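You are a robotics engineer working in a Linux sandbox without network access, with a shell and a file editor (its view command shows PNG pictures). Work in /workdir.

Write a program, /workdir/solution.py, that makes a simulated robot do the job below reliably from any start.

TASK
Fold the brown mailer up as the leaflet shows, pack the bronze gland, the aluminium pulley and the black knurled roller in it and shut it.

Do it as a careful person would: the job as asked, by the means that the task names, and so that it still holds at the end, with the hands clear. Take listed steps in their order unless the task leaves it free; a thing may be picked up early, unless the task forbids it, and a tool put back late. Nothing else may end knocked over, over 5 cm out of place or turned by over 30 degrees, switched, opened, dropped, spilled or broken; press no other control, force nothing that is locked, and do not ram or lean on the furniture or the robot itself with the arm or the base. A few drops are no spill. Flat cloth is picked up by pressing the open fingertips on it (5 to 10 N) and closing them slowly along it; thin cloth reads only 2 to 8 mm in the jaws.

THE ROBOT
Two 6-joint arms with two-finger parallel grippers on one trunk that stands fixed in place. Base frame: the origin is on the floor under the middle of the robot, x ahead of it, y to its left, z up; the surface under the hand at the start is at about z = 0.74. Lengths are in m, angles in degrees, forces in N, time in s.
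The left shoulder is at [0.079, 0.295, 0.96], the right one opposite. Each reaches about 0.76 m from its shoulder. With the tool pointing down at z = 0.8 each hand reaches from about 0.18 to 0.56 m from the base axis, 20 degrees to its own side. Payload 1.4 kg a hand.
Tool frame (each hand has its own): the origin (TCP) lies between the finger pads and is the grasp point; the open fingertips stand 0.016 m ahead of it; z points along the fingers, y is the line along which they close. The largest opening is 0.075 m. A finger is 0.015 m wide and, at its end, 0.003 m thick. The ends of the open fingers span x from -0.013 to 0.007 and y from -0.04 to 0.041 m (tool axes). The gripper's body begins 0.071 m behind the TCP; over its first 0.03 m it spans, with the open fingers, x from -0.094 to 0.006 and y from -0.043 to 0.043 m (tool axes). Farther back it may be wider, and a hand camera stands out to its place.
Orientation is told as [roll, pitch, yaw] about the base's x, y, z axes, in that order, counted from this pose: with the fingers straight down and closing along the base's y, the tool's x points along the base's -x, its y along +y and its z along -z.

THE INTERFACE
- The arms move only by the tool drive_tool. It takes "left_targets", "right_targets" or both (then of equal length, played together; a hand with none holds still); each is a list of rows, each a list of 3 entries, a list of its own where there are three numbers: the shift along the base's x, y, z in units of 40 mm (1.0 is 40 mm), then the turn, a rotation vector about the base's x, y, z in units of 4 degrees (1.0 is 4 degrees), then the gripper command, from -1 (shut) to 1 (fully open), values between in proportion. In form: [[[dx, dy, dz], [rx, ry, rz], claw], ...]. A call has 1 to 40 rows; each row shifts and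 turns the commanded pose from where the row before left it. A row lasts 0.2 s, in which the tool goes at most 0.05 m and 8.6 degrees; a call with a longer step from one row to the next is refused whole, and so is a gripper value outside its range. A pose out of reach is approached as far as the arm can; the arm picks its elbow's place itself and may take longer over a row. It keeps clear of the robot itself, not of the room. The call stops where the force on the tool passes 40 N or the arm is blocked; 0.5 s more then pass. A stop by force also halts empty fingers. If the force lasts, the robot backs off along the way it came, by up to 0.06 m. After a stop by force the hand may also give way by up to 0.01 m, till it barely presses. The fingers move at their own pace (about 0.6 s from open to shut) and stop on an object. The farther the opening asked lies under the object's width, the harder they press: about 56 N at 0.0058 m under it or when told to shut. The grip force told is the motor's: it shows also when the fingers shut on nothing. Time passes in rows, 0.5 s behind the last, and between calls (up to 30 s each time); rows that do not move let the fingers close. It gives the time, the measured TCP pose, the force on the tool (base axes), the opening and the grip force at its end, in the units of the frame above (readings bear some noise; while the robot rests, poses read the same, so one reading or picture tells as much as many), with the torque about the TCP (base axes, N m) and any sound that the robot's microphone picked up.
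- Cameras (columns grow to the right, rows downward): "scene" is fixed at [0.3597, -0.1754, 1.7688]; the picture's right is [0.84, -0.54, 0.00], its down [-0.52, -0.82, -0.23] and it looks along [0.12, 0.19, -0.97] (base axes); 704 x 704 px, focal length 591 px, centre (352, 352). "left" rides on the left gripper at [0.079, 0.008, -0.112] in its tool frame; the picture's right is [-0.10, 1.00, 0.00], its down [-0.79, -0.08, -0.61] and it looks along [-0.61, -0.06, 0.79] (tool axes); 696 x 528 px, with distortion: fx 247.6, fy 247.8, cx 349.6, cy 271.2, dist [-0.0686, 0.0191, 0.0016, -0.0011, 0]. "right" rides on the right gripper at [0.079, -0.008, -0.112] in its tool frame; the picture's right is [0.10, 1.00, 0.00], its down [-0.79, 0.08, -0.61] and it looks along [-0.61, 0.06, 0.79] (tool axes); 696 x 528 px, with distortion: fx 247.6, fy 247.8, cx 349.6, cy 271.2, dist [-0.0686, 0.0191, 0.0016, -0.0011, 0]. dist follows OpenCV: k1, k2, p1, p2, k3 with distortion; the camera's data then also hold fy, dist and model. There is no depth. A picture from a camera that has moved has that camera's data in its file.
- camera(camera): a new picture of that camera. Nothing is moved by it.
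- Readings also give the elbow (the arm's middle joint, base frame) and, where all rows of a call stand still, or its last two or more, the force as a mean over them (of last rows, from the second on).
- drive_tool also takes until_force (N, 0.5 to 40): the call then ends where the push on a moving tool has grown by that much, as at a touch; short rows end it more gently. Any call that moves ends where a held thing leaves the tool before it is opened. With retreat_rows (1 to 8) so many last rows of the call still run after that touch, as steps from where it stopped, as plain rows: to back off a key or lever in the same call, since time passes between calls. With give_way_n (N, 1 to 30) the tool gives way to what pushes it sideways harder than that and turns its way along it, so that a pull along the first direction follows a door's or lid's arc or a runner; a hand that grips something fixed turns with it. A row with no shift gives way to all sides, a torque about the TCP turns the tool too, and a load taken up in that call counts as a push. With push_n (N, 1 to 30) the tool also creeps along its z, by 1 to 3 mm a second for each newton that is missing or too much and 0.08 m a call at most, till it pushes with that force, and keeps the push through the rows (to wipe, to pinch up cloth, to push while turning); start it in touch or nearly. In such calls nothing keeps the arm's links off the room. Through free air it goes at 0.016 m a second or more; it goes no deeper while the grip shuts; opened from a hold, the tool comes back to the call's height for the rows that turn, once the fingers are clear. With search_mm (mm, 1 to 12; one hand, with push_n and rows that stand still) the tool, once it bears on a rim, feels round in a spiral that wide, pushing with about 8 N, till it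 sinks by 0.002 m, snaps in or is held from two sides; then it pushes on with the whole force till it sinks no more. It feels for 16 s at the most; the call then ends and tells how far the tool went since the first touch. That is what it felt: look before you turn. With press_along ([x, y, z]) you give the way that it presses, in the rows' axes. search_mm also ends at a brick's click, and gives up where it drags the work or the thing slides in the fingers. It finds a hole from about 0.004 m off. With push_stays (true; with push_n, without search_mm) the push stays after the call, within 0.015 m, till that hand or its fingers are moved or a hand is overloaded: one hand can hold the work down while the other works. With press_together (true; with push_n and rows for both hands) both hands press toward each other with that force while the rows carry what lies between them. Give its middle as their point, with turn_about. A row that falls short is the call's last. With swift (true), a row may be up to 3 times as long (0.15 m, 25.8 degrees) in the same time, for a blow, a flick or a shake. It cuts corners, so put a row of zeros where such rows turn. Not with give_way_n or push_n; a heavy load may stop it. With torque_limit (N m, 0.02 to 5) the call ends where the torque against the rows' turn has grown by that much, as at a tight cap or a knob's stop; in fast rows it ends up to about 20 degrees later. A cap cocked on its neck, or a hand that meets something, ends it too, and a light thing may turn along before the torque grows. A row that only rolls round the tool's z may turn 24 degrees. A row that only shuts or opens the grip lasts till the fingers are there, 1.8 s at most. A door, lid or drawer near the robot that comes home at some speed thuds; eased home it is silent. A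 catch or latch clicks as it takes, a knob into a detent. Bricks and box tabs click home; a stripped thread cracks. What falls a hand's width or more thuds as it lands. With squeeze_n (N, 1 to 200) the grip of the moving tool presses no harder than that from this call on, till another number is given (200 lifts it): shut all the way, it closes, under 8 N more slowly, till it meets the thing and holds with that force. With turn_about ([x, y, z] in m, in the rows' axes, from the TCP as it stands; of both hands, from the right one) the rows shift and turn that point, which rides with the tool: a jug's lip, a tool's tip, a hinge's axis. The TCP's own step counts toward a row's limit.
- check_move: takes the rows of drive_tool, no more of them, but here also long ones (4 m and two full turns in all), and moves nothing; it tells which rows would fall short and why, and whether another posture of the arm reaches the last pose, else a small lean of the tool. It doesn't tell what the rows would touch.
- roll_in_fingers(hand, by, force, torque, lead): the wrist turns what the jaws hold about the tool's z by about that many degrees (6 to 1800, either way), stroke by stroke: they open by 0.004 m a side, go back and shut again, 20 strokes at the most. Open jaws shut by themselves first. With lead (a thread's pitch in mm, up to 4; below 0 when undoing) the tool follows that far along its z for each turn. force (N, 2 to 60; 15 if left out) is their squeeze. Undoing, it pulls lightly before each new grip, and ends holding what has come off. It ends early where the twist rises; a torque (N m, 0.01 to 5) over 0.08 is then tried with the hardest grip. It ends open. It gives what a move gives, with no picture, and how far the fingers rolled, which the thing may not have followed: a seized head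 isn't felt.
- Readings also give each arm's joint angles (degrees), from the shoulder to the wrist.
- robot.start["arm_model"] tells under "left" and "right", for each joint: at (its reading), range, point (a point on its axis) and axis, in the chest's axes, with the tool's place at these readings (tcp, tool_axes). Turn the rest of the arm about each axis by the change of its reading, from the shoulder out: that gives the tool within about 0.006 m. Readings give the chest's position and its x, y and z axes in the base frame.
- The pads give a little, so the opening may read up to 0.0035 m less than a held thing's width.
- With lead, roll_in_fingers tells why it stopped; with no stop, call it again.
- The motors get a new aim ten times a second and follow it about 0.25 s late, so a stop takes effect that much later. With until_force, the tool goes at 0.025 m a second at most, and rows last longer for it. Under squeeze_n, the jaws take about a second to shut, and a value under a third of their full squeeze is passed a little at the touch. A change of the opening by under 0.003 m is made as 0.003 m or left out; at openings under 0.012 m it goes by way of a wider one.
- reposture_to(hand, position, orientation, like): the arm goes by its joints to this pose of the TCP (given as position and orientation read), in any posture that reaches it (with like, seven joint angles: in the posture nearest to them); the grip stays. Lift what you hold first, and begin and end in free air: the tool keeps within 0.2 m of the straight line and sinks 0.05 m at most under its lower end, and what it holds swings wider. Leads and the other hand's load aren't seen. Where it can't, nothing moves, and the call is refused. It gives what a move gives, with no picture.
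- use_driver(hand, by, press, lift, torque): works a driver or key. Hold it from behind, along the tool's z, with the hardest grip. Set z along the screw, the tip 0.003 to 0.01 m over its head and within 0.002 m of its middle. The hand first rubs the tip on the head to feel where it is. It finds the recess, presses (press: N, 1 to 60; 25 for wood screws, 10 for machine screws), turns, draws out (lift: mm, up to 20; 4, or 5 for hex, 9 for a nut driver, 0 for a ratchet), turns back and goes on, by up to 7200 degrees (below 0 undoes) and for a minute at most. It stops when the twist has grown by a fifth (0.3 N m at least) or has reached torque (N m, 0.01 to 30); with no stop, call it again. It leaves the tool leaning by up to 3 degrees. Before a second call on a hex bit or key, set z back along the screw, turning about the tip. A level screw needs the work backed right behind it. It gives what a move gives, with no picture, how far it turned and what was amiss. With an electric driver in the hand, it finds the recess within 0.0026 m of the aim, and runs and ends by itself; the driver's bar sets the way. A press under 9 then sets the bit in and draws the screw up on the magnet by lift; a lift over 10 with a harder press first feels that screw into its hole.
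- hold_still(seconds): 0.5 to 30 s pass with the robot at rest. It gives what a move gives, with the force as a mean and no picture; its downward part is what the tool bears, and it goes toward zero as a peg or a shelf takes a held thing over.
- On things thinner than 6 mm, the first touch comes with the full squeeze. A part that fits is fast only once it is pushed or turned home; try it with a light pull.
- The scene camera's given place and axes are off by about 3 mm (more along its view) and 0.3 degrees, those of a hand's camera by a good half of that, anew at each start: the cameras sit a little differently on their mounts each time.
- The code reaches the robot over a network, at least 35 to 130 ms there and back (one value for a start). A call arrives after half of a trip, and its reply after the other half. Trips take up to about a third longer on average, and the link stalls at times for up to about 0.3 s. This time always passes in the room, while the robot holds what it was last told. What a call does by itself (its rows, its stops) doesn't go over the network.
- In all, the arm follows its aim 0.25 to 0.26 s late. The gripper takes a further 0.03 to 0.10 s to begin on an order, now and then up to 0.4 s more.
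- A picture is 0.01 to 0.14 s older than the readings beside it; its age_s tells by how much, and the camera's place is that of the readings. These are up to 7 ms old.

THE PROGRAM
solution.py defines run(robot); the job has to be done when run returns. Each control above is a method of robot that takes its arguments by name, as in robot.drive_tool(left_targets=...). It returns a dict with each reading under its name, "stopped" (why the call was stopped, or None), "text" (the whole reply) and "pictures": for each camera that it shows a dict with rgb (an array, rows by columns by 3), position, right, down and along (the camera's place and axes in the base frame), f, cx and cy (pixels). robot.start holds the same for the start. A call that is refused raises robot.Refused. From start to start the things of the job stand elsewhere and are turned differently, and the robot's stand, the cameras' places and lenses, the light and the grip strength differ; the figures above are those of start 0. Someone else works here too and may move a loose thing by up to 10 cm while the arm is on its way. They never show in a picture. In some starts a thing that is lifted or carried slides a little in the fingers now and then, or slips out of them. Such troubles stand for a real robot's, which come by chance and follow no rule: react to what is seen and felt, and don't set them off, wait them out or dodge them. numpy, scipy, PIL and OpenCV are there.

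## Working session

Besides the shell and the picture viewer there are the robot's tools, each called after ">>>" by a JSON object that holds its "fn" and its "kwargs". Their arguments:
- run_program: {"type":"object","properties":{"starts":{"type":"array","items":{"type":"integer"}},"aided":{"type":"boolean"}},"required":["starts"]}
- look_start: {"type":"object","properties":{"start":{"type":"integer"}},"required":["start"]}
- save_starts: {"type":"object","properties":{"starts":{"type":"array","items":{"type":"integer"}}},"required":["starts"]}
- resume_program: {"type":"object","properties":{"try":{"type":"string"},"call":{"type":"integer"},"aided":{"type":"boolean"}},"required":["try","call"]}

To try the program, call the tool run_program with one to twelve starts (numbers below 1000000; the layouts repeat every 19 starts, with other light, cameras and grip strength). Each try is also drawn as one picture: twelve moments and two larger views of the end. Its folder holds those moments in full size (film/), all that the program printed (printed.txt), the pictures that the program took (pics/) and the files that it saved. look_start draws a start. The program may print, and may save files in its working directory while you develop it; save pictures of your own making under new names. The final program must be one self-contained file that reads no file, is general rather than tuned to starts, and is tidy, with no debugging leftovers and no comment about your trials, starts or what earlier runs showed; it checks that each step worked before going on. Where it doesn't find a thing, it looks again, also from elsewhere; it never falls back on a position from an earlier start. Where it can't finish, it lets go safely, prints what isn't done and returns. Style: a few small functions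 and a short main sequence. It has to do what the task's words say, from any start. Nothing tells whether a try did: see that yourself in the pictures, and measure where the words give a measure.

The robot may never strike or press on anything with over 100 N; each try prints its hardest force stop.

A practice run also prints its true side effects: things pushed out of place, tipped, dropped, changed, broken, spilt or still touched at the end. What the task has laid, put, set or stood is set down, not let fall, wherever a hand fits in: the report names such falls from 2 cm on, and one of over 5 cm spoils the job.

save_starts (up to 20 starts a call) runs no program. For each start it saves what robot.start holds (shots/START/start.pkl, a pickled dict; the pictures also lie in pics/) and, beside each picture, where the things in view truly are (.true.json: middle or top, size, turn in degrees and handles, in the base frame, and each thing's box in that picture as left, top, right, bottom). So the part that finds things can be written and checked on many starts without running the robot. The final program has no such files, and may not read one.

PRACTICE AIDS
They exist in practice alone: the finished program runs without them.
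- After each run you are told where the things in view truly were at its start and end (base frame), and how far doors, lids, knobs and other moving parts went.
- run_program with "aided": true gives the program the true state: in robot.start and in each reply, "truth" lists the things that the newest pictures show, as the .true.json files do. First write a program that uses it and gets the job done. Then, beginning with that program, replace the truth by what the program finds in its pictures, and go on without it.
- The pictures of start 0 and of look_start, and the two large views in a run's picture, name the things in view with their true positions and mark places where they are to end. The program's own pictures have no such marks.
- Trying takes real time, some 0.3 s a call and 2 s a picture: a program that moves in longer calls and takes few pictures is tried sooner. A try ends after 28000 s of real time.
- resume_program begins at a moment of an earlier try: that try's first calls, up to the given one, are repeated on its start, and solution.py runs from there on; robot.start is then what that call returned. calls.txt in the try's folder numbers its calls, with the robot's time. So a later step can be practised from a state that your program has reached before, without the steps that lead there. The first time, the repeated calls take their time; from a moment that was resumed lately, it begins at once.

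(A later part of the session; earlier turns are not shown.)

View /workdir/v/a.png

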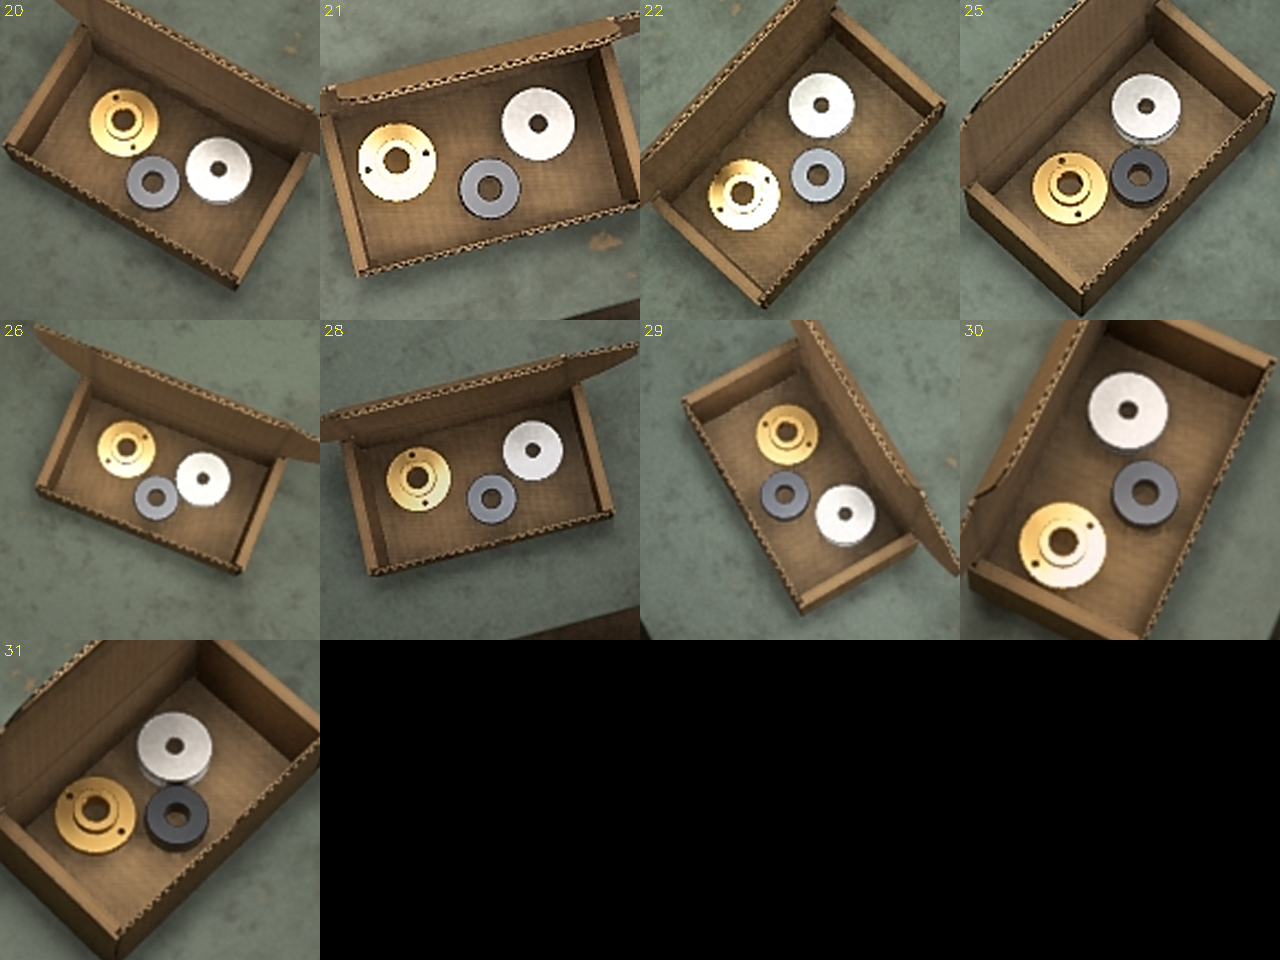

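```bash
cd /workdir && ls && wc -l src/*.py && cat src/f_fold.py
```

```text
__pycache__
build.sh
c2.py
c3.py
c4.py
cal.py
cl.py
dev0.py
dev1.py
dry.py
dry2.py
e.py
ed.py
ev.py
film.py
fit0.py
geo.py
hand.py
inbox.py
ja.py
ld.py
lg.sh
lk.py
mk.sh
mont.py
off.py
oldset.py
pics
rect.py
res.py
rs.py
runs
shots
solution.py
src
src_bak_c11
src_bak_c12
src_bak_c13
start0
state.py
v
  202 src/a_geometry.py
   79 src/b2_room.py
  217 src/b_vision.py
  142 src/c_arms.py
  157 src/d_rig.py
  258 src/e_prepare.py
  422 src/f_fold.py
  196 src/g_shut.py
   58 src/h_main.py
   82 src/z_dev.py
 1813 total


# ---------------------------------------------------------------- folding in general

ELASTIC_ANGLE = 9.5
KEPT_SHARE = 0.63
DWELL = 6.0


def fold_for(rest):
    """How far a crease has to be folded to stay at an angle once it has sprung back."""
    return ELASTIC_ANGLE + rest / KEPT_SHARE


def rest_after(fold):
    return KEPT_SHARE * (fold - ELASTIC_ANGLE)


def stages(start, end, step):
    return np.linspace(start, end, 2 + int(abs(end - start) / step))[1:]


def sweep(rig, side, arc, angles, force, most):
    """Push a finger along an arc of aims, and learn the load from how far it lags."""
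    drift = np.zeros(3)
    for number, angle in enumerate([*angles] + [angles[-1]] * 3):
        aim, ahead = arc(angle), unit(arc(angle + 1).point - arc(angle - 1).point)
        drift -= ahead * (drift @ ahead)
        rig.move(side, aim.by(*drift).pushing(*(force * ahead)), pace=12)
        lag = aim.point - rig.here(side, aim.at).point
        if number + 1 >= len(angles) and (lag @ ahead < 2.5 or force == most):
            return
        force = np.clip(force + 0.2 * lag @ ahead, 0, most)
        drift += np.clip(0.6 * (lag - ahead * (lag @ ahead)), -4, 4)


def press_over(rig, side, arc, crease, target):
    """Press the front or back wall on from 135 degrees, which bends its ears back. Returns the angle reached."""
    outward, force, angle = -PANELS[crease].hinge[1] / -54, 5.0, 135.0
    while angle < target - 1 and force < 29:
        rig.move(side, arc(angle + 3).pushing(0, -0.25 * outward * force, -force))
        _, y, z = rig.here(side).point
        angle = 183 - np.degrees(np.arctan2(z - CARD / 2, 54 - outward * y))
        force += np.clip(0.5 * (target - angle), 1.5, 5)
    rig.move(side, arc(angle).pushing(0, -0.17 * outward * force, -0.7 * force))
    return min(angle, 165)


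def hold_down(rig, side, aim, force, approach=110):
    rig.fly(side, aim.by(0, 0, 2).back(approach).opened(0), aim.by(0, 0, 4), pace=25)
    rig.move(side, aim.pushing(0, 0, -force), pace=12)


def back_away(rig, side, distance):
    here = rig.here(side)
    rig.fly(side, here, here.back(distance), pace=18)


PINCH_SLANTS = (-3.5, -5.5, -2.5, -4.5)


def pinch_up(rig, side, spot, outward, slant, least, angles):
    """With one fingertip pressed on a spot, pinch the edge of the next panel and roll the hand to lift it.

    The slant shares the hand's weight between the tips. The jaws close to `least` at the most.
    """
    def rolled(angle, opening):
        return Aim(vec(*spot, CARD), lean(side, 0, outward * angle, 90), (0, outward * side * (opening / 2 + 2), 0))

    opening = rig.jaws(side, FULL_OPENING)
    flat, force = rolled(-6, opening), (0, -4 * outward, -24)
    rig.fly(side, flat.by(0, 0, 50), flat.by(0, 0, 18))
    rig.settle(side, flat.by(0, 0, 10))
    rig.move(side, flat, flat.pushing(0, 0, -24), rolled(slant, opening).pushing(*force))
    opening = rig.jaws(side, least, 14.5)
    for angle in angles if rig.arms[side].grip > 4 else ():
        rig.move(side, rolled(angle, opening).pushing(*force)._replace(twist=vec(0.25 * outward, 0, 0)))
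    return rig.here(side, flat.at)._replace(point=flat.point)


def end_pinch(rig, side, pinch, way_out):
    rig.together({side: [pinch.pushing(0, 0, -12).opened(FULL_OPENING)]}, 40, squeeze_n=UNLIMITED)
    rig.fly(side, pinch, pinch.by(*way_out), pace=20)


# ---------------------------------------------------------------- the front and back walls

def lift_flap(rig):
    """Bend the flap up a little, so that it can be gripped."""
    side = working_side(rig)
    for slant in PINCH_SLANTS:
        if rig.mailer["flap"] < 14:
            pinch = pinch_up(rig, side, (0, 218), 1, slant, 54, stages(0, 48, 7))
            rig.wait(DWELL / 2)
            end_pinch(rig, side, pinch, (0, -30, 45))
            rig.look({"flap": 22})
    require(rig.mailer["flap"] >= 14, "the flap does not lift")


def raise_back(rig):
    """Swing the back wall up by the flap. The flap is bent back meanwhile, which keeps the lid's crease straight."""
    side = working_side(rig)

    def arc(angle, flap, load=0.0):
        force = turn("x", angle) @ (0, load, 2 * load)
        return Aim(on_panel("flap", (side * 15, 262, 0), flap, 0, angle), lean(side, 30, max(angle + flap, 33) - 90, 90),
                   force=force, twist=vec(-0.24 * load, 0, 0))

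    seen = rig.look()
    if seen["back"] > 40:
        return
    grip = arc(seen["back"], seen["flap"] + seen["lid"])
    outside = grip.by(*(turn("x", seen["back"] + seen["flap"] + seen["lid"]) @ (side * 19, 34, 0)))
    rig.fly(side, outside.by(0, 0, 70).opened(20), outside.by(0, 0, 20))
    hold_down(rig, -side, Aim(vec(0, 15, CARD), lean(-side, 38, swing=85)), 16)
    rig.settle(side, outside)
    rig.move(side, grip)
    require(rig.jaws(side, 0, 40) > 1.0, "the fingers missed the flap")
    rig.move(side, *[arc(angle, max(32 - angle, 8), 1) for angle in stages(seen["back"], 104, 10)], pace=14)
    rig.wait(DWELL / 2)
    rig.move(side, *[arc(angle, 20) for angle in stages(104, 52, 12)], pace=18)
    rig.jaws(side, 30)
    back_away(rig, side, 60)
    back_away(rig, -side, 160)
    rig.fly(side, Aim(vec(0, 160, 235), lean(side, 20, -10, 90)), Aim(vec(0, 50, 170), lean(side, 10, -20, 90)))
    require(rig.look({"back": 50, "lid": 0, "flap": 20}, drift=6)["back"] > 40, "the back wall does not stay raised")


def pinch_front(rig, side):
    """Lift the front wall's edge and keep it lifted. Returns the hand's aim."""
    for slant in PINCH_SLANTS:
        pinch = pinch_up(rig, side, (22 * side, -49.5), -1, slant, 58.5, (6, 12, 17, 22))
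        if rig.look({"front": 18}, 10)["front"] > 12:
            return pinch
        end_pinch(rig, side, pinch, (0, 10, 45))
    raise Failed("the front wall does not lift")


def fold_front(rig):
    """Fold the front wall over so far that it will stay nearly upright."""
    holder = working_side(rig)
    pusher = -holder

    def arc(angle, radius=None):
        point = (55 * pusher, -54 - (radius or interp(angle, (20, 45, 130), (51, 52, 54))), interp(angle, (20, 50), (-9, -3)))
        axes = lean(pusher, interp(angle, (20, 60, 140), (58, 55, 25)), swing=interp(angle, (20, 90, 140), (95, 100, 115)))
        return Aim(on_panel("front", point, angle), axes)

    angle = rig.look()["front"]
    wedge = Aim(vec(55 * pusher, -135, 10), arc(0).axes)
    rig.fly(pusher, wedge.by(0, -55, 60).opened(0), wedge.by(0, -50, 15))
    if angle < 16:
        pinch = pinch_front(rig, holder)
        rig.move(pusher, wedge, arc(17), arc(23), pace=15)
        end_pinch(rig, holder, pinch, (0, 25, 35))
        angle = 23
    else:
        rig.move(pusher, wedge.by(0, 0, 0.3 * angle), arc(angle - 8), pace=15)
    hold_down(rig, holder, Aim(vec(-15 * holder, 15, CARD), lean(holder, 0, -22, 90)), 20, 35)
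    target = fold_for(83)
    for _ in range(3):
        sweep(rig, pusher, arc, stages(angle, 138, 16), 5, 9)
        press_over(rig, pusher, arc, "front", target)
        rig.wait(DWELL)
        angle = 62
        rig.move(pusher, *map(arc, stages(138, angle, 20)), pace=25)
        rest = rig.look({"front": 83, **dict.fromkeys(ears("front"), -5)}, 15)["front"]
        require(rest > 50, "the finger slipped off the front wall")
        if rest > 76:
            break
        target = min(162, target + (83 - rest) / KEPT_SHARE)
    rig.fly(pusher, arc(angle, 90), Aim(vec(100 * pusher, -230, 130), lean(pusher, 30, swing=80)))
    back_away(rig, holder, 110)
    require(rig.look({"front": rest}, 4)["front"] > 66, "the front wall does not stay up")


def ears(wall):
    return [f"{word} {wall} ear" for word in SIDES.values()]


def front_grip(side, angle, x=40, out=35):
    return Aim(on_panel("front", (side * x, -96, 0), angle), lean(side, out, 90 - max(angle, 72), 90))


def grip_front(rig, side, squeeze=30, **posture):
    angle = np.clip(rig.mailer["front"], 55, 98)
    grip = front_grip(side, angle, **posture)
    above = grip.by(0, -24 * np.cos(np.radians(angle)), 40)
    rig.fly(side, above.by(0, 0, 40).opened(36), above)
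    rig.settle(side, grip)
    require(rig.jaws(side, 0, squeeze) > 1.0, "the fingers missed the front wall")


def let_go_upward(rig, side, opening, height=55):
    here = rig.here(side)
    rig.move(side, here, pace=25)
    rig.jaws(side, opening)
    rig.fly(side, here.by(0, 0, height), pace=20)


def carry(rig):
    """Take the mailer by its front wall and bring it to the station, with the lid away from the robot."""
    for _ in range(4):
        way = way_to(rig, {**STATION, "x": STATION["x"] - 18})
        if arrived(way, 10, 4):
            return
        side = working_side(rig)
        grip_front(rig, side, 15, x=25, out=8)
        frames, here = frames_along(rig, way), rig.here(side)
        rig.move(side, *[here.carried(np.linalg.inv(frames[0]) @ frame) for frame in frames[1:]], pace=20)
        expect_at(rig, frames[-1])
        let_go_upward(rig, side, 36, 70)
        stand_by(rig)
        rig.look({"front": rig.mailer["front"]}, 6, drift=12)
    raise Failed("the mailer does not follow the hand")


def fold_back(rig):
    """Fold the back wall over so far that it will stay upright."""
    def arc(angle):
        point = (-55, 54 + interp(angle, (95, 125), (110, 56)), interp(angle, (95, 125), (-8, -3)))
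        axes = lean(LEFT, interp(angle, (95, 130, 170), (62, 30, 20)), interp(angle, (75, 90), (-14, 0)), interp(angle, (95, 135), (0, 80)),
                    interp(angle, (45, 75, 90, 120, 170), (5, -4, -8, -25, -10)))
        return Aim(on_panel("back", point, angle), axes, opening=0)

    def beside(angle):
        return Aim(arc(angle).point + (-110, 0, 20), lean(LEFT, 62, swing=15), opening=0)

    start = min(rig.look()["back"], 90) - 8
    hold_down(rig, RIGHT, Aim(vec(185, 0, CARD), lean(RIGHT, 35)), 20)
    rig.move(LEFT, beside(start), *map(arc, [start, *stages(start, 100, 16), 110, 120, 130, 138]), pace=20)
    target = press_over(rig, LEFT, arc, "back", fold_for(93))
    rig.wait(DWELL + 4)
    rig.fly(LEFT, arc(target), *map(arc, stages(target, 76, 10)), beside(76), pace=25)
    back_away(rig, RIGHT, 70)
    stand_by(rig)
    seen = rig.look({"back": 92, "front": 68, "flap": 20, **dict.fromkeys(ears("back"), -30)}, drift=5)
    require(seen["back"] > 80, "the back wall does not stay up")


def set_back_upright(rig, side=RIGHT):
    """Nudge the back wall till it stands just short of upright, where the side walls pass both it and the wings."""
    extra = 0.0
    for _ in range(5):
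        angle = rig.mailer["back"]
        if 85 < angle < 90.7:
            return
        way = np.sign(88 - angle)

        def arc(at, x=60):
            axes = lean(side, 62, swing=interp(at, (45, 100), (15, -5))) if way > 0 else lean(side, 30, 56)
            return Aim(on_panel("back", (side * x, 204, -5 * way), at), axes, opening=0)

        clear = angle - 12 * way
        rig.fly(side, arc(clear, 200), arc(clear))
        for _ in range(3):
            rig.move(side, arc(88 + way * (extra - 1.5)).pushing(0, -0.7 * way, 0), pace=8)
            rig.move(side, arc(88 - 14 * way), pace=15)
            angle = rig.look({"back": 88}, 5, sides=(-side,))["back"]
            if way * (88 - angle) < 2.5:
                break
            extra += way * (88 - angle)
        rig.fly(side, arc(88 - 14 * way, 200))
        stand_by(rig, [side])
        extra = 0.0
    raise Failed("the back wall does not stay upright")


# ---------------------------------------------------------------- the ears

def hold_by_front(rig, side, angle):
    """Grip the front wall, stand it at an angle, draw the mailer to the station and press it down."""
    grip_front(rig, side)
    frames = frames_along(rig, way_to(rig, STATION))
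    expect_at(rig, frames[-1])
    rig.move(side, front_grip(side, angle), front_grip(side, angle), front_grip(side, angle).pushing(0, 0, -14), pace=12)
    rig.look({"front": angle}, 4, drift=max(3, length(difference(frames[0], frames[-1])) / 2))


def fold_back_ear(rig, side, target):
    name, wall = f"{SIDES[side]} back ear", min(rig.mailer["back"], 90)

    def arc(angle):
        point = (side * interp(angle, (120, 170), (136, 132)), interp(angle, (0, 40, 90), (65, 67, 78)), -4)
        axes = lean(side, interp(angle, (120, 170), (60, 52)), swing=interp(angle, (0, 90, 140, 175), (0, 5, 30, 55)))
        return Aim(on_panel(name, point, angle, interp(angle, (30, 90, 140), (wall, min(wall, 89), 78))), axes)

    way_in = ((220, 20, 100), (190, 116, 50), (113, 116, 16), (116, 88, 13))
    rig.fly(side, *[Aim(vec(side * x, y, z), arc(0).axes, opening=0) for x, y, z in way_in], pace=25, trust=0)
    sweep(rig, side, arc, stages(-45, target, 19), 2, 5)
    rig.wait(DWELL)
    rig.fly(side, *map(arc, stages(target, 75, 20)), arc(75).by(side * 50, -10, 60), pace=25)
    return rig.look({name: rest_after(target), "back": 82})[name]


def fold_front_ear(rig, side, target, opening=55):
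    name, wall = f"{SIDES[side]} front ear", rig.mailer["front"]

    def arc(angle):
        axes = lean(side, 40, 0, 90, interp(angle, (0, 90), (15, 0)))
        return Aim(on_panel(name, (side * 133, -85, -4), angle, wall), axes, (0, -side * (opening / 2 + 1), 0), opening=opening)

    start = min(rig.mailer[name], 85) - 25
    rig.fly(side, arc(start).by(side * 40, 0, 100), arc(start).by(0, 0, 70), arc(start))
    sweep(rig, side, arc, stages(start, target, 22), 1.5, 5)
    rig.wait(DWELL)
    rig.fly(side, *map(arc, stages(target, 72, 20)), arc(72).by(0, 0, 70), pace=25)
    return rig.look({name: rest_after(target)})[name]


def fold_ears(rig, side):
    """Fold both ears of one side in, while the other hand holds the front wall."""
    hold_by_front(rig, -side, 84)
    for wall, fold in (("back", fold_back_ear), ("front", fold_front_ear)):
        target = fold_for(98)
        for _ in range(3):
            if rig.mailer[f"{SIDES[side]} {wall} ear"] < 87:
                target = min(176, target + max(0, 98 - fold(rig, side, target)) / KEPT_SHARE)
        require(rig.mailer[f"{SIDES[side]} {wall} ear"] > 82, f"the {SIDES[side]} {wall} ear does not stay in")
    let_go_upward(rig, -side, 30)
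    stand_by(rig)
    rig.look({"front": 84}, 4)


# ---------------------------------------------------------------- the double side walls

def side_wall(side, outer, top, inner):
    return {f"{SIDES[side]} {name}": angle for name, angle in (("outer", outer), ("top", top), ("inner", inner))}


def straddle(side, x=94, z=22):
    """The fingers on both sides of a double wall, with the palm on its top."""
    axes, palm = lean(side, 0, 46), vec(6, 0, -75)
    return Aim(vec(side * x, 32, z) + axes @ palm, axes, palm)


def lift_side_wall(rig, side):
    """Tip the mailer so that a finger gets under the flat side wall, set it down again and raise the wall."""
    def arc(angle):
        point = on_panel(f"{SIDES[side]} outer", (side * 216.3, -5, interp(angle, (20, 50), (-9, -3))), angle)
        return Aim(point, lean(side, interp(angle, (20, 50, 90), (58, 50, 25)), interp(angle, (20, 60, 90), (0, 20, 30))))

    if f"{SIDES[-side]} inner" in rig.locked:
        rig.fly(-side, straddle(-side).by(0, -20, 70).opened(40), straddle(-side).by(0, -10, 35))
        rig.settle(-side, straddle(-side, z=28))
        rig.move(-side, straddle(-side).pushing(0, 0, -12))
        require(rig.jaws(-side, 0, 25) > 5, "the fingers missed the double wall")
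        grip, tipping = straddle(-side, 95, 23), pose(up(6)) @ about((-100 * side, 0, 0), turn("y", -6 * side))
    else:
        hold_by_front(rig, -side, 90)
        grip, tipping = front_grip(-side, 90), pose(up(10)) @ about((0, 54, 0), turn("x", -9) @ turn("y", -3 * side))
    wedge = Aim(vec(side * 255, -5, 12), arc(0).axes, opening=0)
    rig.together({-side: [grip, grip.carried(tipping)], side: [wedge.by(-side * 35, -15, 140), wedge.by(side * 7, 0, 58)]}, 20)
    rig.move(side, wedge, wedge.by(-side * 35, 0, 0), pace=15)
    rig.together({-side: [grip, grip.pushing(0, 0, -13)], side: [arc(17), arc(22)]})
    require(rig.look(side_wall(side, 14, 7, 6), 6, drift=4)[f"{SIDES[side]} outer"] > 7, "the finger did not get under the side wall")
    rig.move(side, *map(arc, (35, 50, 65, 80, 90)), pace=15)
    require(rig.look(side_wall(side, 83, 8, 7), 8)[f"{SIDES[side]} outer"] > 70, "the side wall did not come up")


def roll_side_wall(rig, side):
    """With one finger behind the raised wall, roll its inner half over the ears and down. The hand keeps off the wing."""
    def rolling(x, z, out, push=(0, 0), opening=48):
        point = vec(side * x, interp(z, (30, 100), (24, 2)), z)
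        axes = lean(side, out, interp(z, (30, 100), (46, 35)), swing=0.45 * out)
        return Aim(point, axes, (0, side * opening / 2, 0), vec(side * push[0], 0, push[1]), opening=opening)

    over = [rolling(85, 112, 25, (-2.5, 0)), rolling(70, 99, 25, (-2, -2)), rolling(66, 78, 25, (-1, -4))]
    down = [rolling(65, 68, 25, (0, -4.5)), rolling(56, 65, 25, (-2, -4)), rolling(54, 47, 15, (-2, -3)), rolling(53, 32, 8, (-2, -2))]
    rig.move(side, *[rolling(101, 116, 25, opening=opening) for opening in (10, 20, 30, 40, 48)])
    rig.move(side, *over, pace=8)
    for shift in (0, -7, 5):
        rig.move(side, *[aim.by(0, shift, 0) for aim in (over[-1], *down, down[-1])], pace=8)
        if length((rig.here(side, down[-1].at).point - down[-1].point)[::2]) < 12:
            break
        rig.move(side, *down[::-1], over[-1].by(0, 0, 10), pace=8)
    else:
        raise Failed(f"the {SIDES[side]} wall does not roll in")
    for opening in (34, 21):
        rig.jaws(side, opening)
        rig.move(side, straddle(side, 99 - opening / 2, 28), pace=8)


def seat_side_wall(rig, side):
    """Squeeze the double wall, ease the grip and press on its top till the tabs click into the floor."""
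    rig.clicks = 0
    for eased in (8.4, 9.4, 7.6, 9.0, 8.0):
        rig.jaws(side, 0, 30)
        rig.move(side, straddle(side, z=27), pace=8)
        rig.jaws(side, 14)
        rig.jaws(side, eased, 30)
        for force in (12, 20, 25):
            rig.move(side, straddle(side).pushing(0, 0, -force), pace=8)
            if rig.clicks >= 2:
                return
        rig.move(side, straddle(side, z=28), pace=15)
        rig.jaws(side, 20)


def leave_side_wall(rig, side):
    rig.move(side, straddle(side, z=27), pace=25)
    rig.jaws(side, 50)
    rig.fly(side, straddle(side).by(0, -20, 78), pace=20)


def close_side(rig, side):
    """Raise one side wall, roll it in over the ears and lock it."""
    first = f"{SIDES[-side]} inner" not in rig.locked
    if first:
        set_back_upright(rig, side)
    lift_side_wall(rig, side)
    roll_side_wall(rig, side)
    seat_side_wall(rig, side)
    leave_side_wall(rig, side)
    let_go_upward(rig, -side, 30) if first else leave_side_wall(rig, -side)
    stand_by(rig)
    closed = {**side_wall(side, 90, 80, 99), f"{SIDES[side]} back ear": 90, f"{SIDES[side]} front ear": 90}
    rig.mailer = {**rig.mailer, **closed}
    seen = rig.look({**side_wall(side, 90, 80, 99), "front": 90, "back": 90}, 5, drift=5)
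    require(rig.clicks or abs(seen[f"{SIDES[side]} outer"] - 90) < 3, f"the {SIDES[side]} wall did not lock")
    rig.mailer = {**rig.mailer, **closed}
    rig.locked |= set(closed)
```

>>> {"fn": "resume_program", "kwargs": {"try": "097_start38", "call": 361, "aided": true}}

```text
start 38: the program ran to its end; ended at 664 s after 106 calls; force stops 0; side effects: none; picture: runs/099_start38/film.png
truly, at the start (base frame, m): brown mailer middle [0.438, 0.074, 0.741], turned -60.0 degrees; bronze gland middle [0.469, 0.304, 0.748], turned 146.0 degrees; brown mailer inside top [0.442, 0.076, 0.743], turned -60.0 degrees; aluminium pulley middle [0.77, 0.261, 0.748], turned 176.0 degrees; black knurled roller middle [0.632, -0.307, 0.748], turned 83.0 degrees; brown mailer left inner wall middle [0.336, 0.251, 0.741], turned to 0.0 degrees (shut 90.0, open 0.0); brown mailer left wall top middle [0.354, 0.22, 0.741], turned to 0.0 degrees (shut 90.0, open 0.0); brown mailer left outer wall middle [0.372, 0.188, 0.741], turned to -0.0 degrees (shut 90.0, open 0.0); brown mailer left front ear middle [0.305, 0.134, 0.741], turned to -0.0 degrees (shut 90.0, open 0.0); brown mailer left back ear middle [0.453, 0.22, 0.741], turned to 0.0 degrees (shut 90.0, open 0.0); brown mailer front wall middle [0.363, 0.031, 0.741], turned to 0.0 degrees (shut 90.0, open 0.0); brown mailer right front ear middle [0.423, -0.071, 0.741], turned to -0.0 degrees (shut 90.0, open 0.0); brown mailer left lid wing middle [0.532, 0.257, 0.741], turned to 0.0 degrees (shut 90.0, open 0.0); brown mailer back wall middle [0.514, 0.118, 0.741], turned to -0.0 degrees (shut 90.0, open 0.0); brown mailer right outer wall middle [0.504, -0.04, 0.741], turned to -0.0 degrees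 (shut 90.0, open 0.0); brown mailer lid middle [0.588, 0.16, 0.741], turned to -0.0 degrees (shut 90.0, open 0.0)
truly, at the end (base frame, m): brown mailer middle [0.402, 0.002, 0.741], turned -91.0 degrees; bronze gland middle [0.393, 0.439, 0.748], turned 168.0 degrees; brown mailer inside top [0.406, 0.002, 0.743], turned -91.0 degrees; aluminium pulley middle [0.474, 0.436, 0.748], turned -163.0 degrees; black knurled roller middle [0.392, -0.434, 0.748], turned 62.0 degrees; brown mailer right lid wing middle [0.454, -0.11, 0.86], turned to 0.0 degrees (shut 90.0, open 0.0); brown mailer left lid wing middle [0.457, 0.112, 0.86], turned to -0.1 degrees (shut 90.0, open 0.0); brown mailer right wall top middle [0.401, -0.094, 0.808], turned to 87.2 degrees (shut 90.0, open 0.0); brown mailer left wall top middle [0.404, 0.097, 0.808], turned to 85.7 degrees (shut 90.0, open 0.0); brown mailer right outer wall middle [0.401, -0.097, 0.775], turned to 89.6 degrees (shut 90.0, open 0.0); brown mailer left outer wall middle [0.404, 0.1, 0.775], turned to 89.6 degrees (shut 90.0, open 0.0); brown mailer right inner wall middle [0.401, -0.09, 0.775], turned to 92.2 degrees (shut 90.0, open 0.0); brown mailer left inner wall middle [0.404, 0.093, 0.776], turned to 93.7 degrees (shut 90.0, open 0.0); brown mailer tuck flap middle [0.446, 0.001, 0.94], turned to 17.9 degrees (shut 90.0, open 0.0); brown mailer lid middle [0.455, 0.001, 0.86], turned to -0.1 degrees (shut 90.0, open 0.0); brown mailer front wall middle [0.348, 0.002, 0.774], turned to 89.4 degrees (shut 90.0, open 0.0)
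truly, parts that move: brown mailer left inner wall turns from 90 (shut) to 0 (open) degrees: 0 at the start, -0.3 to 109.8 on the way, 93.7 at the end; brown mailer left wall top turns from 90 (shut) to 0 (open) degrees: 0 at the start, -0.2 to 98.6 on the way, 85.7 at the end; brown mailer left outer wall turns from 90 (shut) to 0 (open) degrees: -0 at the start, -0 to 90.5 on the way, 89.6 at the end; brown mailer left front ear turns from 90 (shut) to 0 (open) degrees: -0 at the start, -8.4 to 161.6 on the way, 89.5 at the end; brown mailer left back ear turns from 90 (shut) to 0 (open) degrees: 0 at the start, -69.8 to 172 on the way, 89.5 at the end; brown mailer front wall turns from 90 (shut) to 0 (open) degrees: 0 at the start, 0 to 139.1 on the way, 89.4 at the end; brown mailer right front ear turns from 90 (shut) to 0 (open) degrees: -0 at the start, -8.4 to 168.4 on the way, 89.6 at the end; brown mailer left lid wing turns from 90 (shut) to 0 (open) degrees: 0 at the start, -0.1 to 0.3 on the way, -0.1 at the end
ALL DONE
t 664
```

```bash
cd /workdir && cat src/g_shut.py src/h_main.py; cat lg.sh; W=170 ./lg.sh 099 38 14 | head -60
```

```text
# ---------------------------------------------------------------- packing

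Berth = namedtuple("Berth", "x y tilt end flank height")
BERTHS = dict(zip(PARTS, (Berth(-24, 19, 38, -46, 15, 13), Berth(24, 18, 38, 42, 25, 11), Berth(-1, -14, 26, 0, 21, 11))))


def exit_path(side, aim):
    x, y, _ = aim.point
    return [Aim(vec(x, y - 8, 75), aim.axes), Aim(vec(side * 40, -50, 110), aim.axes)]


def put_in(rig, part):
    """Carry a part into the open mailer and set it down. Returns where, if it stayed in the hand all the way."""
    berth = BERTHS[part]
    side, tilt, foot_in_hand = pick_up(rig, part, berth.tilt)
    if abs(tilt - berth.tilt) > 4:
        set_aside(rig, part, side, tilt)
        side, tilt, foot_in_hand = pick_up(rig, part, berth.tilt)
    down = Aim(vec(berth.x, berth.y, CARD), lean(side, 0, tilt), foot_in_hand)
    del rig.feet[part]
    rig.move(side, rig.here(side).by(0, 0, 10), Aim(vec(side * 190, -20, 45), down.axes), pace=30)
    rig.move(side, Aim(vec(side * 150, -20, 105), down.axes), down.by(0, -12, 98), down.by(0, 0, 50), pace=30)
    rig.settle(side, down.by(0, 0, 22), slack=20)
    rig.move(side, down.pushing(0, 0, -2.5), pace=4)
    held = holds(rig, side, part)
    rig.jaws(side, 2 * part.radius + 7)
    rig.fly(side, down.by(0, 0, 30), pace=12)
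    rig.fly(side, *exit_path(side, rig.here(side)), pace=25)
    return down.point if held else None


def seen_inside(rig, part, felt):
    """Where a part lies in the mailer. If no camera shows it, that is where the hand felt it last, if it did."""
    stand_by(rig)
    frame = frame_of(rig.look())
    floor = place(frame @ pose(up(CARD - TABLE_Z)), grid(np.arange(-70, 71, 3.0), np.arange(-33, 34, 3.0)).reshape(-1, 3))
    found = find_parts(rig.views, floor, 0.5)
    if part not in found:
        stand_aside(rig)
        found = find_parts([rig.view()], floor, 0.42)
        stand_by(rig)
    return place(np.linalg.inv(frame), found[part]) if part in found else felt


def shove(rig, berth, foot):
    """Push a part by its flank along the mailer's floor, to make room for the next. Returns where to."""
    way, y = np.sign(berth.end), np.clip(foot[1], 0, 22)
    start = Aim(vec(foot[0] - way * (berth.flank + 11), y, berth.height), lean(LEFT, 0, berth.tilt), opening=0)
    end = start.by(berth.end - foot[0] + 8 * way, 0, 0)
    rig.fly(LEFT, Aim(vec(-150, -40, 125), start.axes, opening=0), *exit_path(LEFT, start)[::-1], start.by(0, 0, 25), pace=25)
    rig.settle(LEFT, start.by(0, 0, 18), slack=20)
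    rig.fly(LEFT, start, pace=5, trust=0.7)
    rig.move(LEFT, start, end.pushing(way, 0, 0), pace=5)
    rig.fly(LEFT, end.by(-6 * way, 0, 20), *exit_path(LEFT, end), pace=15)
    return vec(berth.end, y, CARD)


def pack(rig, part):
    """Put a part in the mailer. One that slips has to turn up either on the table or in the mailer."""
    berth, foot = BERTHS[part], None
    for _ in range(4):
        if foot is None:
            foot = seen_inside(rig, part, put_in(rig, part) if is_found(rig, part) else None)
    require(foot is not None, f"the {part.name} does not get into the mailer")
    for _ in range(3):
        if np.sign(berth.end) * (berth.end - foot[0]) > 10:
            foot = seen_inside(rig, part, shove(rig, berth, foot))


# ---------------------------------------------------------------- the lid

def lid_grip(side):
    return Aim(vec(side * 72, 53, 128), lean(side, 68, 0, 90))


def hold_lid(rig, side):
    rig.fly(side, Aim(vec(side * 210, 10, 150), lean(side, 40, 10, 45), opening=34), lid_grip(side).back(95), lid_grip(side).back(40))
    rig.settle(side, lid_grip(side))
    require(rig.jaws(side, 0, 45) > 1.0, "the fingers missed the lid")
    rig.move(side, lid_grip(side).pushing(0, 0, -8))
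    rig.look()


def release_sideways(rig, side, aim, opening):
    rig.move(side, aim, pace=25)
    rig.jaws(side, opening)
    rig.fly(side, aim.back(100), pace=18)


def fold_flap(rig):
    def arc(angle, x=45):
        point = on_panel("flap", (x, 271.5, interp(angle, (0, 90), (-7, -3))), angle, 0, 90)
        return Aim(point, lean(RIGHT, interp(angle, (0, 90), (62, 52)), interp(angle, (60, 125), (0, 45))), opening=0)

    target = fold_for(75)
    for _ in range(3):
        start = rig.mailer["flap"] - 25
        if start > 42:
            return
        rig.fly(RIGHT, Aim(vec(200, 20, 200), arc(0).axes, opening=0), arc(start, 170), arc(start))
        sweep(rig, RIGHT, arc, stages(start, target, 20), 1.5, 6)
        rig.wait(DWELL)
        rig.fly(RIGHT, *map(arc, stages(target, 45, 20)), arc(45, 170), pace=25)
        target = min(target + (75 - rig.look({"flap": 75})["flap"]) / KEPT_SHARE, 145)
    raise Failed("the flap does not stay folded")


def wing_pinch(side, angle=0):
    """Both a folded wing and the lid between the fingers, with the lid at an angle."""
    grip = Aim(vec(side * 57, 51, 114.5), lean(side, interp(angle, (15, 60), (70, 72)), 0, 90))
    return grip.carried(about((0, 54, 67.5), turn("x", angle)))


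def fold_wing(rig, side, opening=58):
    """Sweep a wing round with one finger of the open hand, then pinch it to the lid."""
    name = f"{SIDES[side]} wing"

    def arc(angle):
        point = on_panel(name, (side * 127, interp(angle, (0, 90), (162.5, 168.5)), -4), angle, 0, 90)
        axes = lean(side, 70, 0, 90, interp(angle, (0, 90), (10, 0)))
        return Aim(point, axes, (0, side * (opening / 2 + 1), 0), opening=opening)

    rig.fly(side, arc(0).by(side * 73, -8, 40), arc(0).by(side * 58, 14, 15), arc(0).by(0, 14, 0))
    rig.move(side, *[arc(angle).pushing(*(2.5 * unit(arc(angle + 1).point - arc(angle).point))) for angle in range(0, 141, 20)], pace=12)
    rig.move(side, wing_pinch(side), pace=8)
    require(rig.jaws(side, 0, 28) > 4, f"the {name} is not between the fingers")
    rig.move(side, wing_pinch(side).pushing(0, 0, -8))
    rig.look({name: 172}, 4)


def crease_lid(rig):
    """Bend the lid forward by its pinched wings, so that it will shut without pushing the mailer away."""
    def bent(side, angle, force):
        push = force * turn("x", angle) @ (0, -1, 0) - up(interp(angle, (0, 40), (5, 1)))
        return wing_pinch(side, angle).pushing(*push)

    rig.together({side: [bent(side, angle, 1) for angle in (10, 20, 30, 40, 48)] for side in SIDES})
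    rig.wait(DWELL)
    rest = rest_after(48)
    rig.together({side: [bent(side, 38, 0), wing_pinch(side, rest)] for side in SIDES})
    for side in SIDES:
        rig.jaws(side, 44)
    rig.fly_together({side: [wing_pinch(side, rest).back(100)] for side in SIDES}, 15)
    rig.look({"lid": rest, **{f"{word} wing": rest_after(172) for word in SIDES.values()}}, 4)


def fold_lid_parts(rig):
    """Fold the flap and the wings while one hand or the other holds the lid."""
    hold_lid(rig, LEFT)
    fold_flap(rig)
    fold_wing(rig, RIGHT)
    release_sideways(rig, LEFT, lid_grip(LEFT), 30)
    fold_wing(rig, LEFT)
    crease_lid(rig)
    require(min(rig.mailer[f"{word} wing"] for word in SIDES.values()) > 88, "a wing does not stay folded")


def shut(rig):
    """Push the lid down with one hand while the other guides the flap in behind the front wall."""
    def on_lid(angle, x=-15):
        axes = lean(LEFT, interp(angle, (0, 50, 90), (62, 50, 35)), interp(angle, (50, 90), (0, 10)), 0, interp(angle, (0, 40), (4, 0)))
        return Aim(on_panel("lid", (x, 205, -interp(angle, (50, 90), (7, 3))), angle, 90), axes, opening=0)

    def pressed(angle, force):
        return on_lid(angle).pushing(*(force * turn("x", angle) @ (0, -1, 0)))

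    def on_flap(angle, lid=50, gap=4):
        return Aim(on_panel("flap", (20, 266.5, -gap), angle, lid, 90), lean(RIGHT, 46, 11, 90, 8))

    start, flap, aside = min(rig.mailer["lid"], 45), rig.mailer["flap"], Aim(vec(180, -60, 150), lean(RIGHT, 48, 0, 90), opening=0)
    rig.fly_together({LEFT: [Aim(vec(-190, 50, 160), lean(LEFT, 58, 10, 0, 10), opening=0), on_lid(start - 18, -110), on_lid(start - 12)],
                      RIGHT: [aside]})
    sweep(rig, LEFT, on_lid, (start, (start + 50) / 2, 50), 0.5, 3)
    rig.look({"lid": 47}, 5)
    rig.move(RIGHT, on_flap(flap - 9, gap=28)._replace(axes=aside.axes), on_flap(flap - 5, gap=12), pace=20)
    sweep(rig, RIGHT, on_flap, stages(flap - 10, 112, 14), 1, 5)
    rig.together({RIGHT: [on_flap(112, 54).pushing(0, 3, 0)], LEFT: [pressed(54, 2)]}, 8)
    rig.move(LEFT, *[pressed(angle, 2.5) for angle in (58, 62, 68)], pace=8)
    rig.fly(RIGHT, Aim(vec(35, -70, 95), on_flap(112).axes), aside, pace=20)
    rig.look({"lid": 63, "flap": 107}, 5)
    rig.move(LEFT, *[pressed(angle, 4) for angle in (75, 83, 90)], pressed(90, 12), pace=8)
    rig.wait(DWELL)
    rig.fly(LEFT, on_lid(90), on_lid(90).by(-15, 0, 60), pace=20)
    stand_by(rig)
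    rig.wait(DWELL)
    require(is_shut(rig), "the lid does not stay shut")


def is_shut(rig):
    """Do the pictures fit a shut lid better than one that is ajar?"""
    seen = rig.look({"lid": 91, "flap": 89}, 0.5)
    options = [{**seen, "lid": lid, "flap": flap} for lid, flap in ((91, 89), (83, 97), (72, 106), (80, 76), (55, 76))]
    rig.mailer = max(options, key=lambda option: agreement(rig.views, option)[1])
    return rig.mailer is options[0]


# ---------------------------------------------------------------- the job

def let_go(rig):
    """Take all pressure off, open the hands and bring them clear, as far as that goes."""
    for side, arm in rig.arms.items():
        with suppress(Failed):
            here = rig.here(side)
            rig.move(side, here, pace=25)
            rig.jaws(side, min(arm.opening + 45, FULL_OPENING) if arm.opening > 2 else 0)
            rig.fly(side, here.back(35).by(0, 0, 45), here.back(70).by(0, 0, max(45, 120 - here.point[2])), pace=18)
    if rig.mailer["back"] < 20 or abs(wrap(rig.mailer["yaw"] - STATION["yaw"])) < 30:
        with suppress(Failed):
            stand_by(rig)


def attempt(rig, step, *arguments, tries=3):
    """Do a step; after a failure let go, look anew and try again. Returns what went wrong in the end, if anything."""
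    trouble = None
    for _ in range(tries):
        try:
            if trouble and rig.room:
                rig.look({name: rig.mailer[name] for name in CREASES}, 4, drift=16)
            step(rig, *arguments)
            return None
        except Failed as failure:
            trouble = failure
        let_go(rig)
    return trouble


STEPS = [
    ("find the mailer", find_blank),
    ("measure the arms", calibrate),
    *[(f"put the {part.name} aside", park, part) for part in PARTS],
    ("turn the mailer", slide_sideways),
    ("lift the flap", lift_flap),
    ("raise the back wall", raise_back),
    ("fold the front wall", fold_front),
    ("turn the mailer back", carry),
    ("fold the back wall", fold_back),
    *[(f"fold the {SIDES[side]} ears", fold_ears, side) for side in (LEFT, RIGHT)],
    *[(f"roll in the {SIDES[side]} wall", close_side, side) for side in (RIGHT, LEFT)],
    *[(f"pack the {part.name}", pack, part) for part in PARTS],
    ("fold the flap and the wings", fold_lid_parts),
    ("shut the lid", shut),
]


def run(robot):
    rig = Rig(robot)
    for number, (_, step, *arguments) in enumerate(STEPS):
        trouble = attempt(rig, step, *arguments)
        if trouble:
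            print(f"Stopped because {trouble}. Not done:", "; ".join(name for name, *_ in STEPS[number:]))
            return
    print("The mailer is folded, packed and shut.")
#!/bin/bash
# lg.sh RUN START FROM [TO] [mv]
f=$(ls -d /workdir/runs/$(printf %03d $1)_start$2)/log.txt
awk -v a=$3 -v b=${4:-99} '/=====/{s=$4} s>=a && s<=b' $f | { if [ -z "$5" ]; then grep -v "  mv\|CAL"; else grep -v CAL; fi; } | sed 's/<noted//; s/fly_together<//; s/  */ /g' | cut -c1-${W:-190}./lg.sh: line 3: printf: 099: invalid octal number
ls: cannot access '/workdir/runs/000_start38': No such file or directory
awk: fatal: cannot open file `/log.txt' for reading: No such file or directory
```

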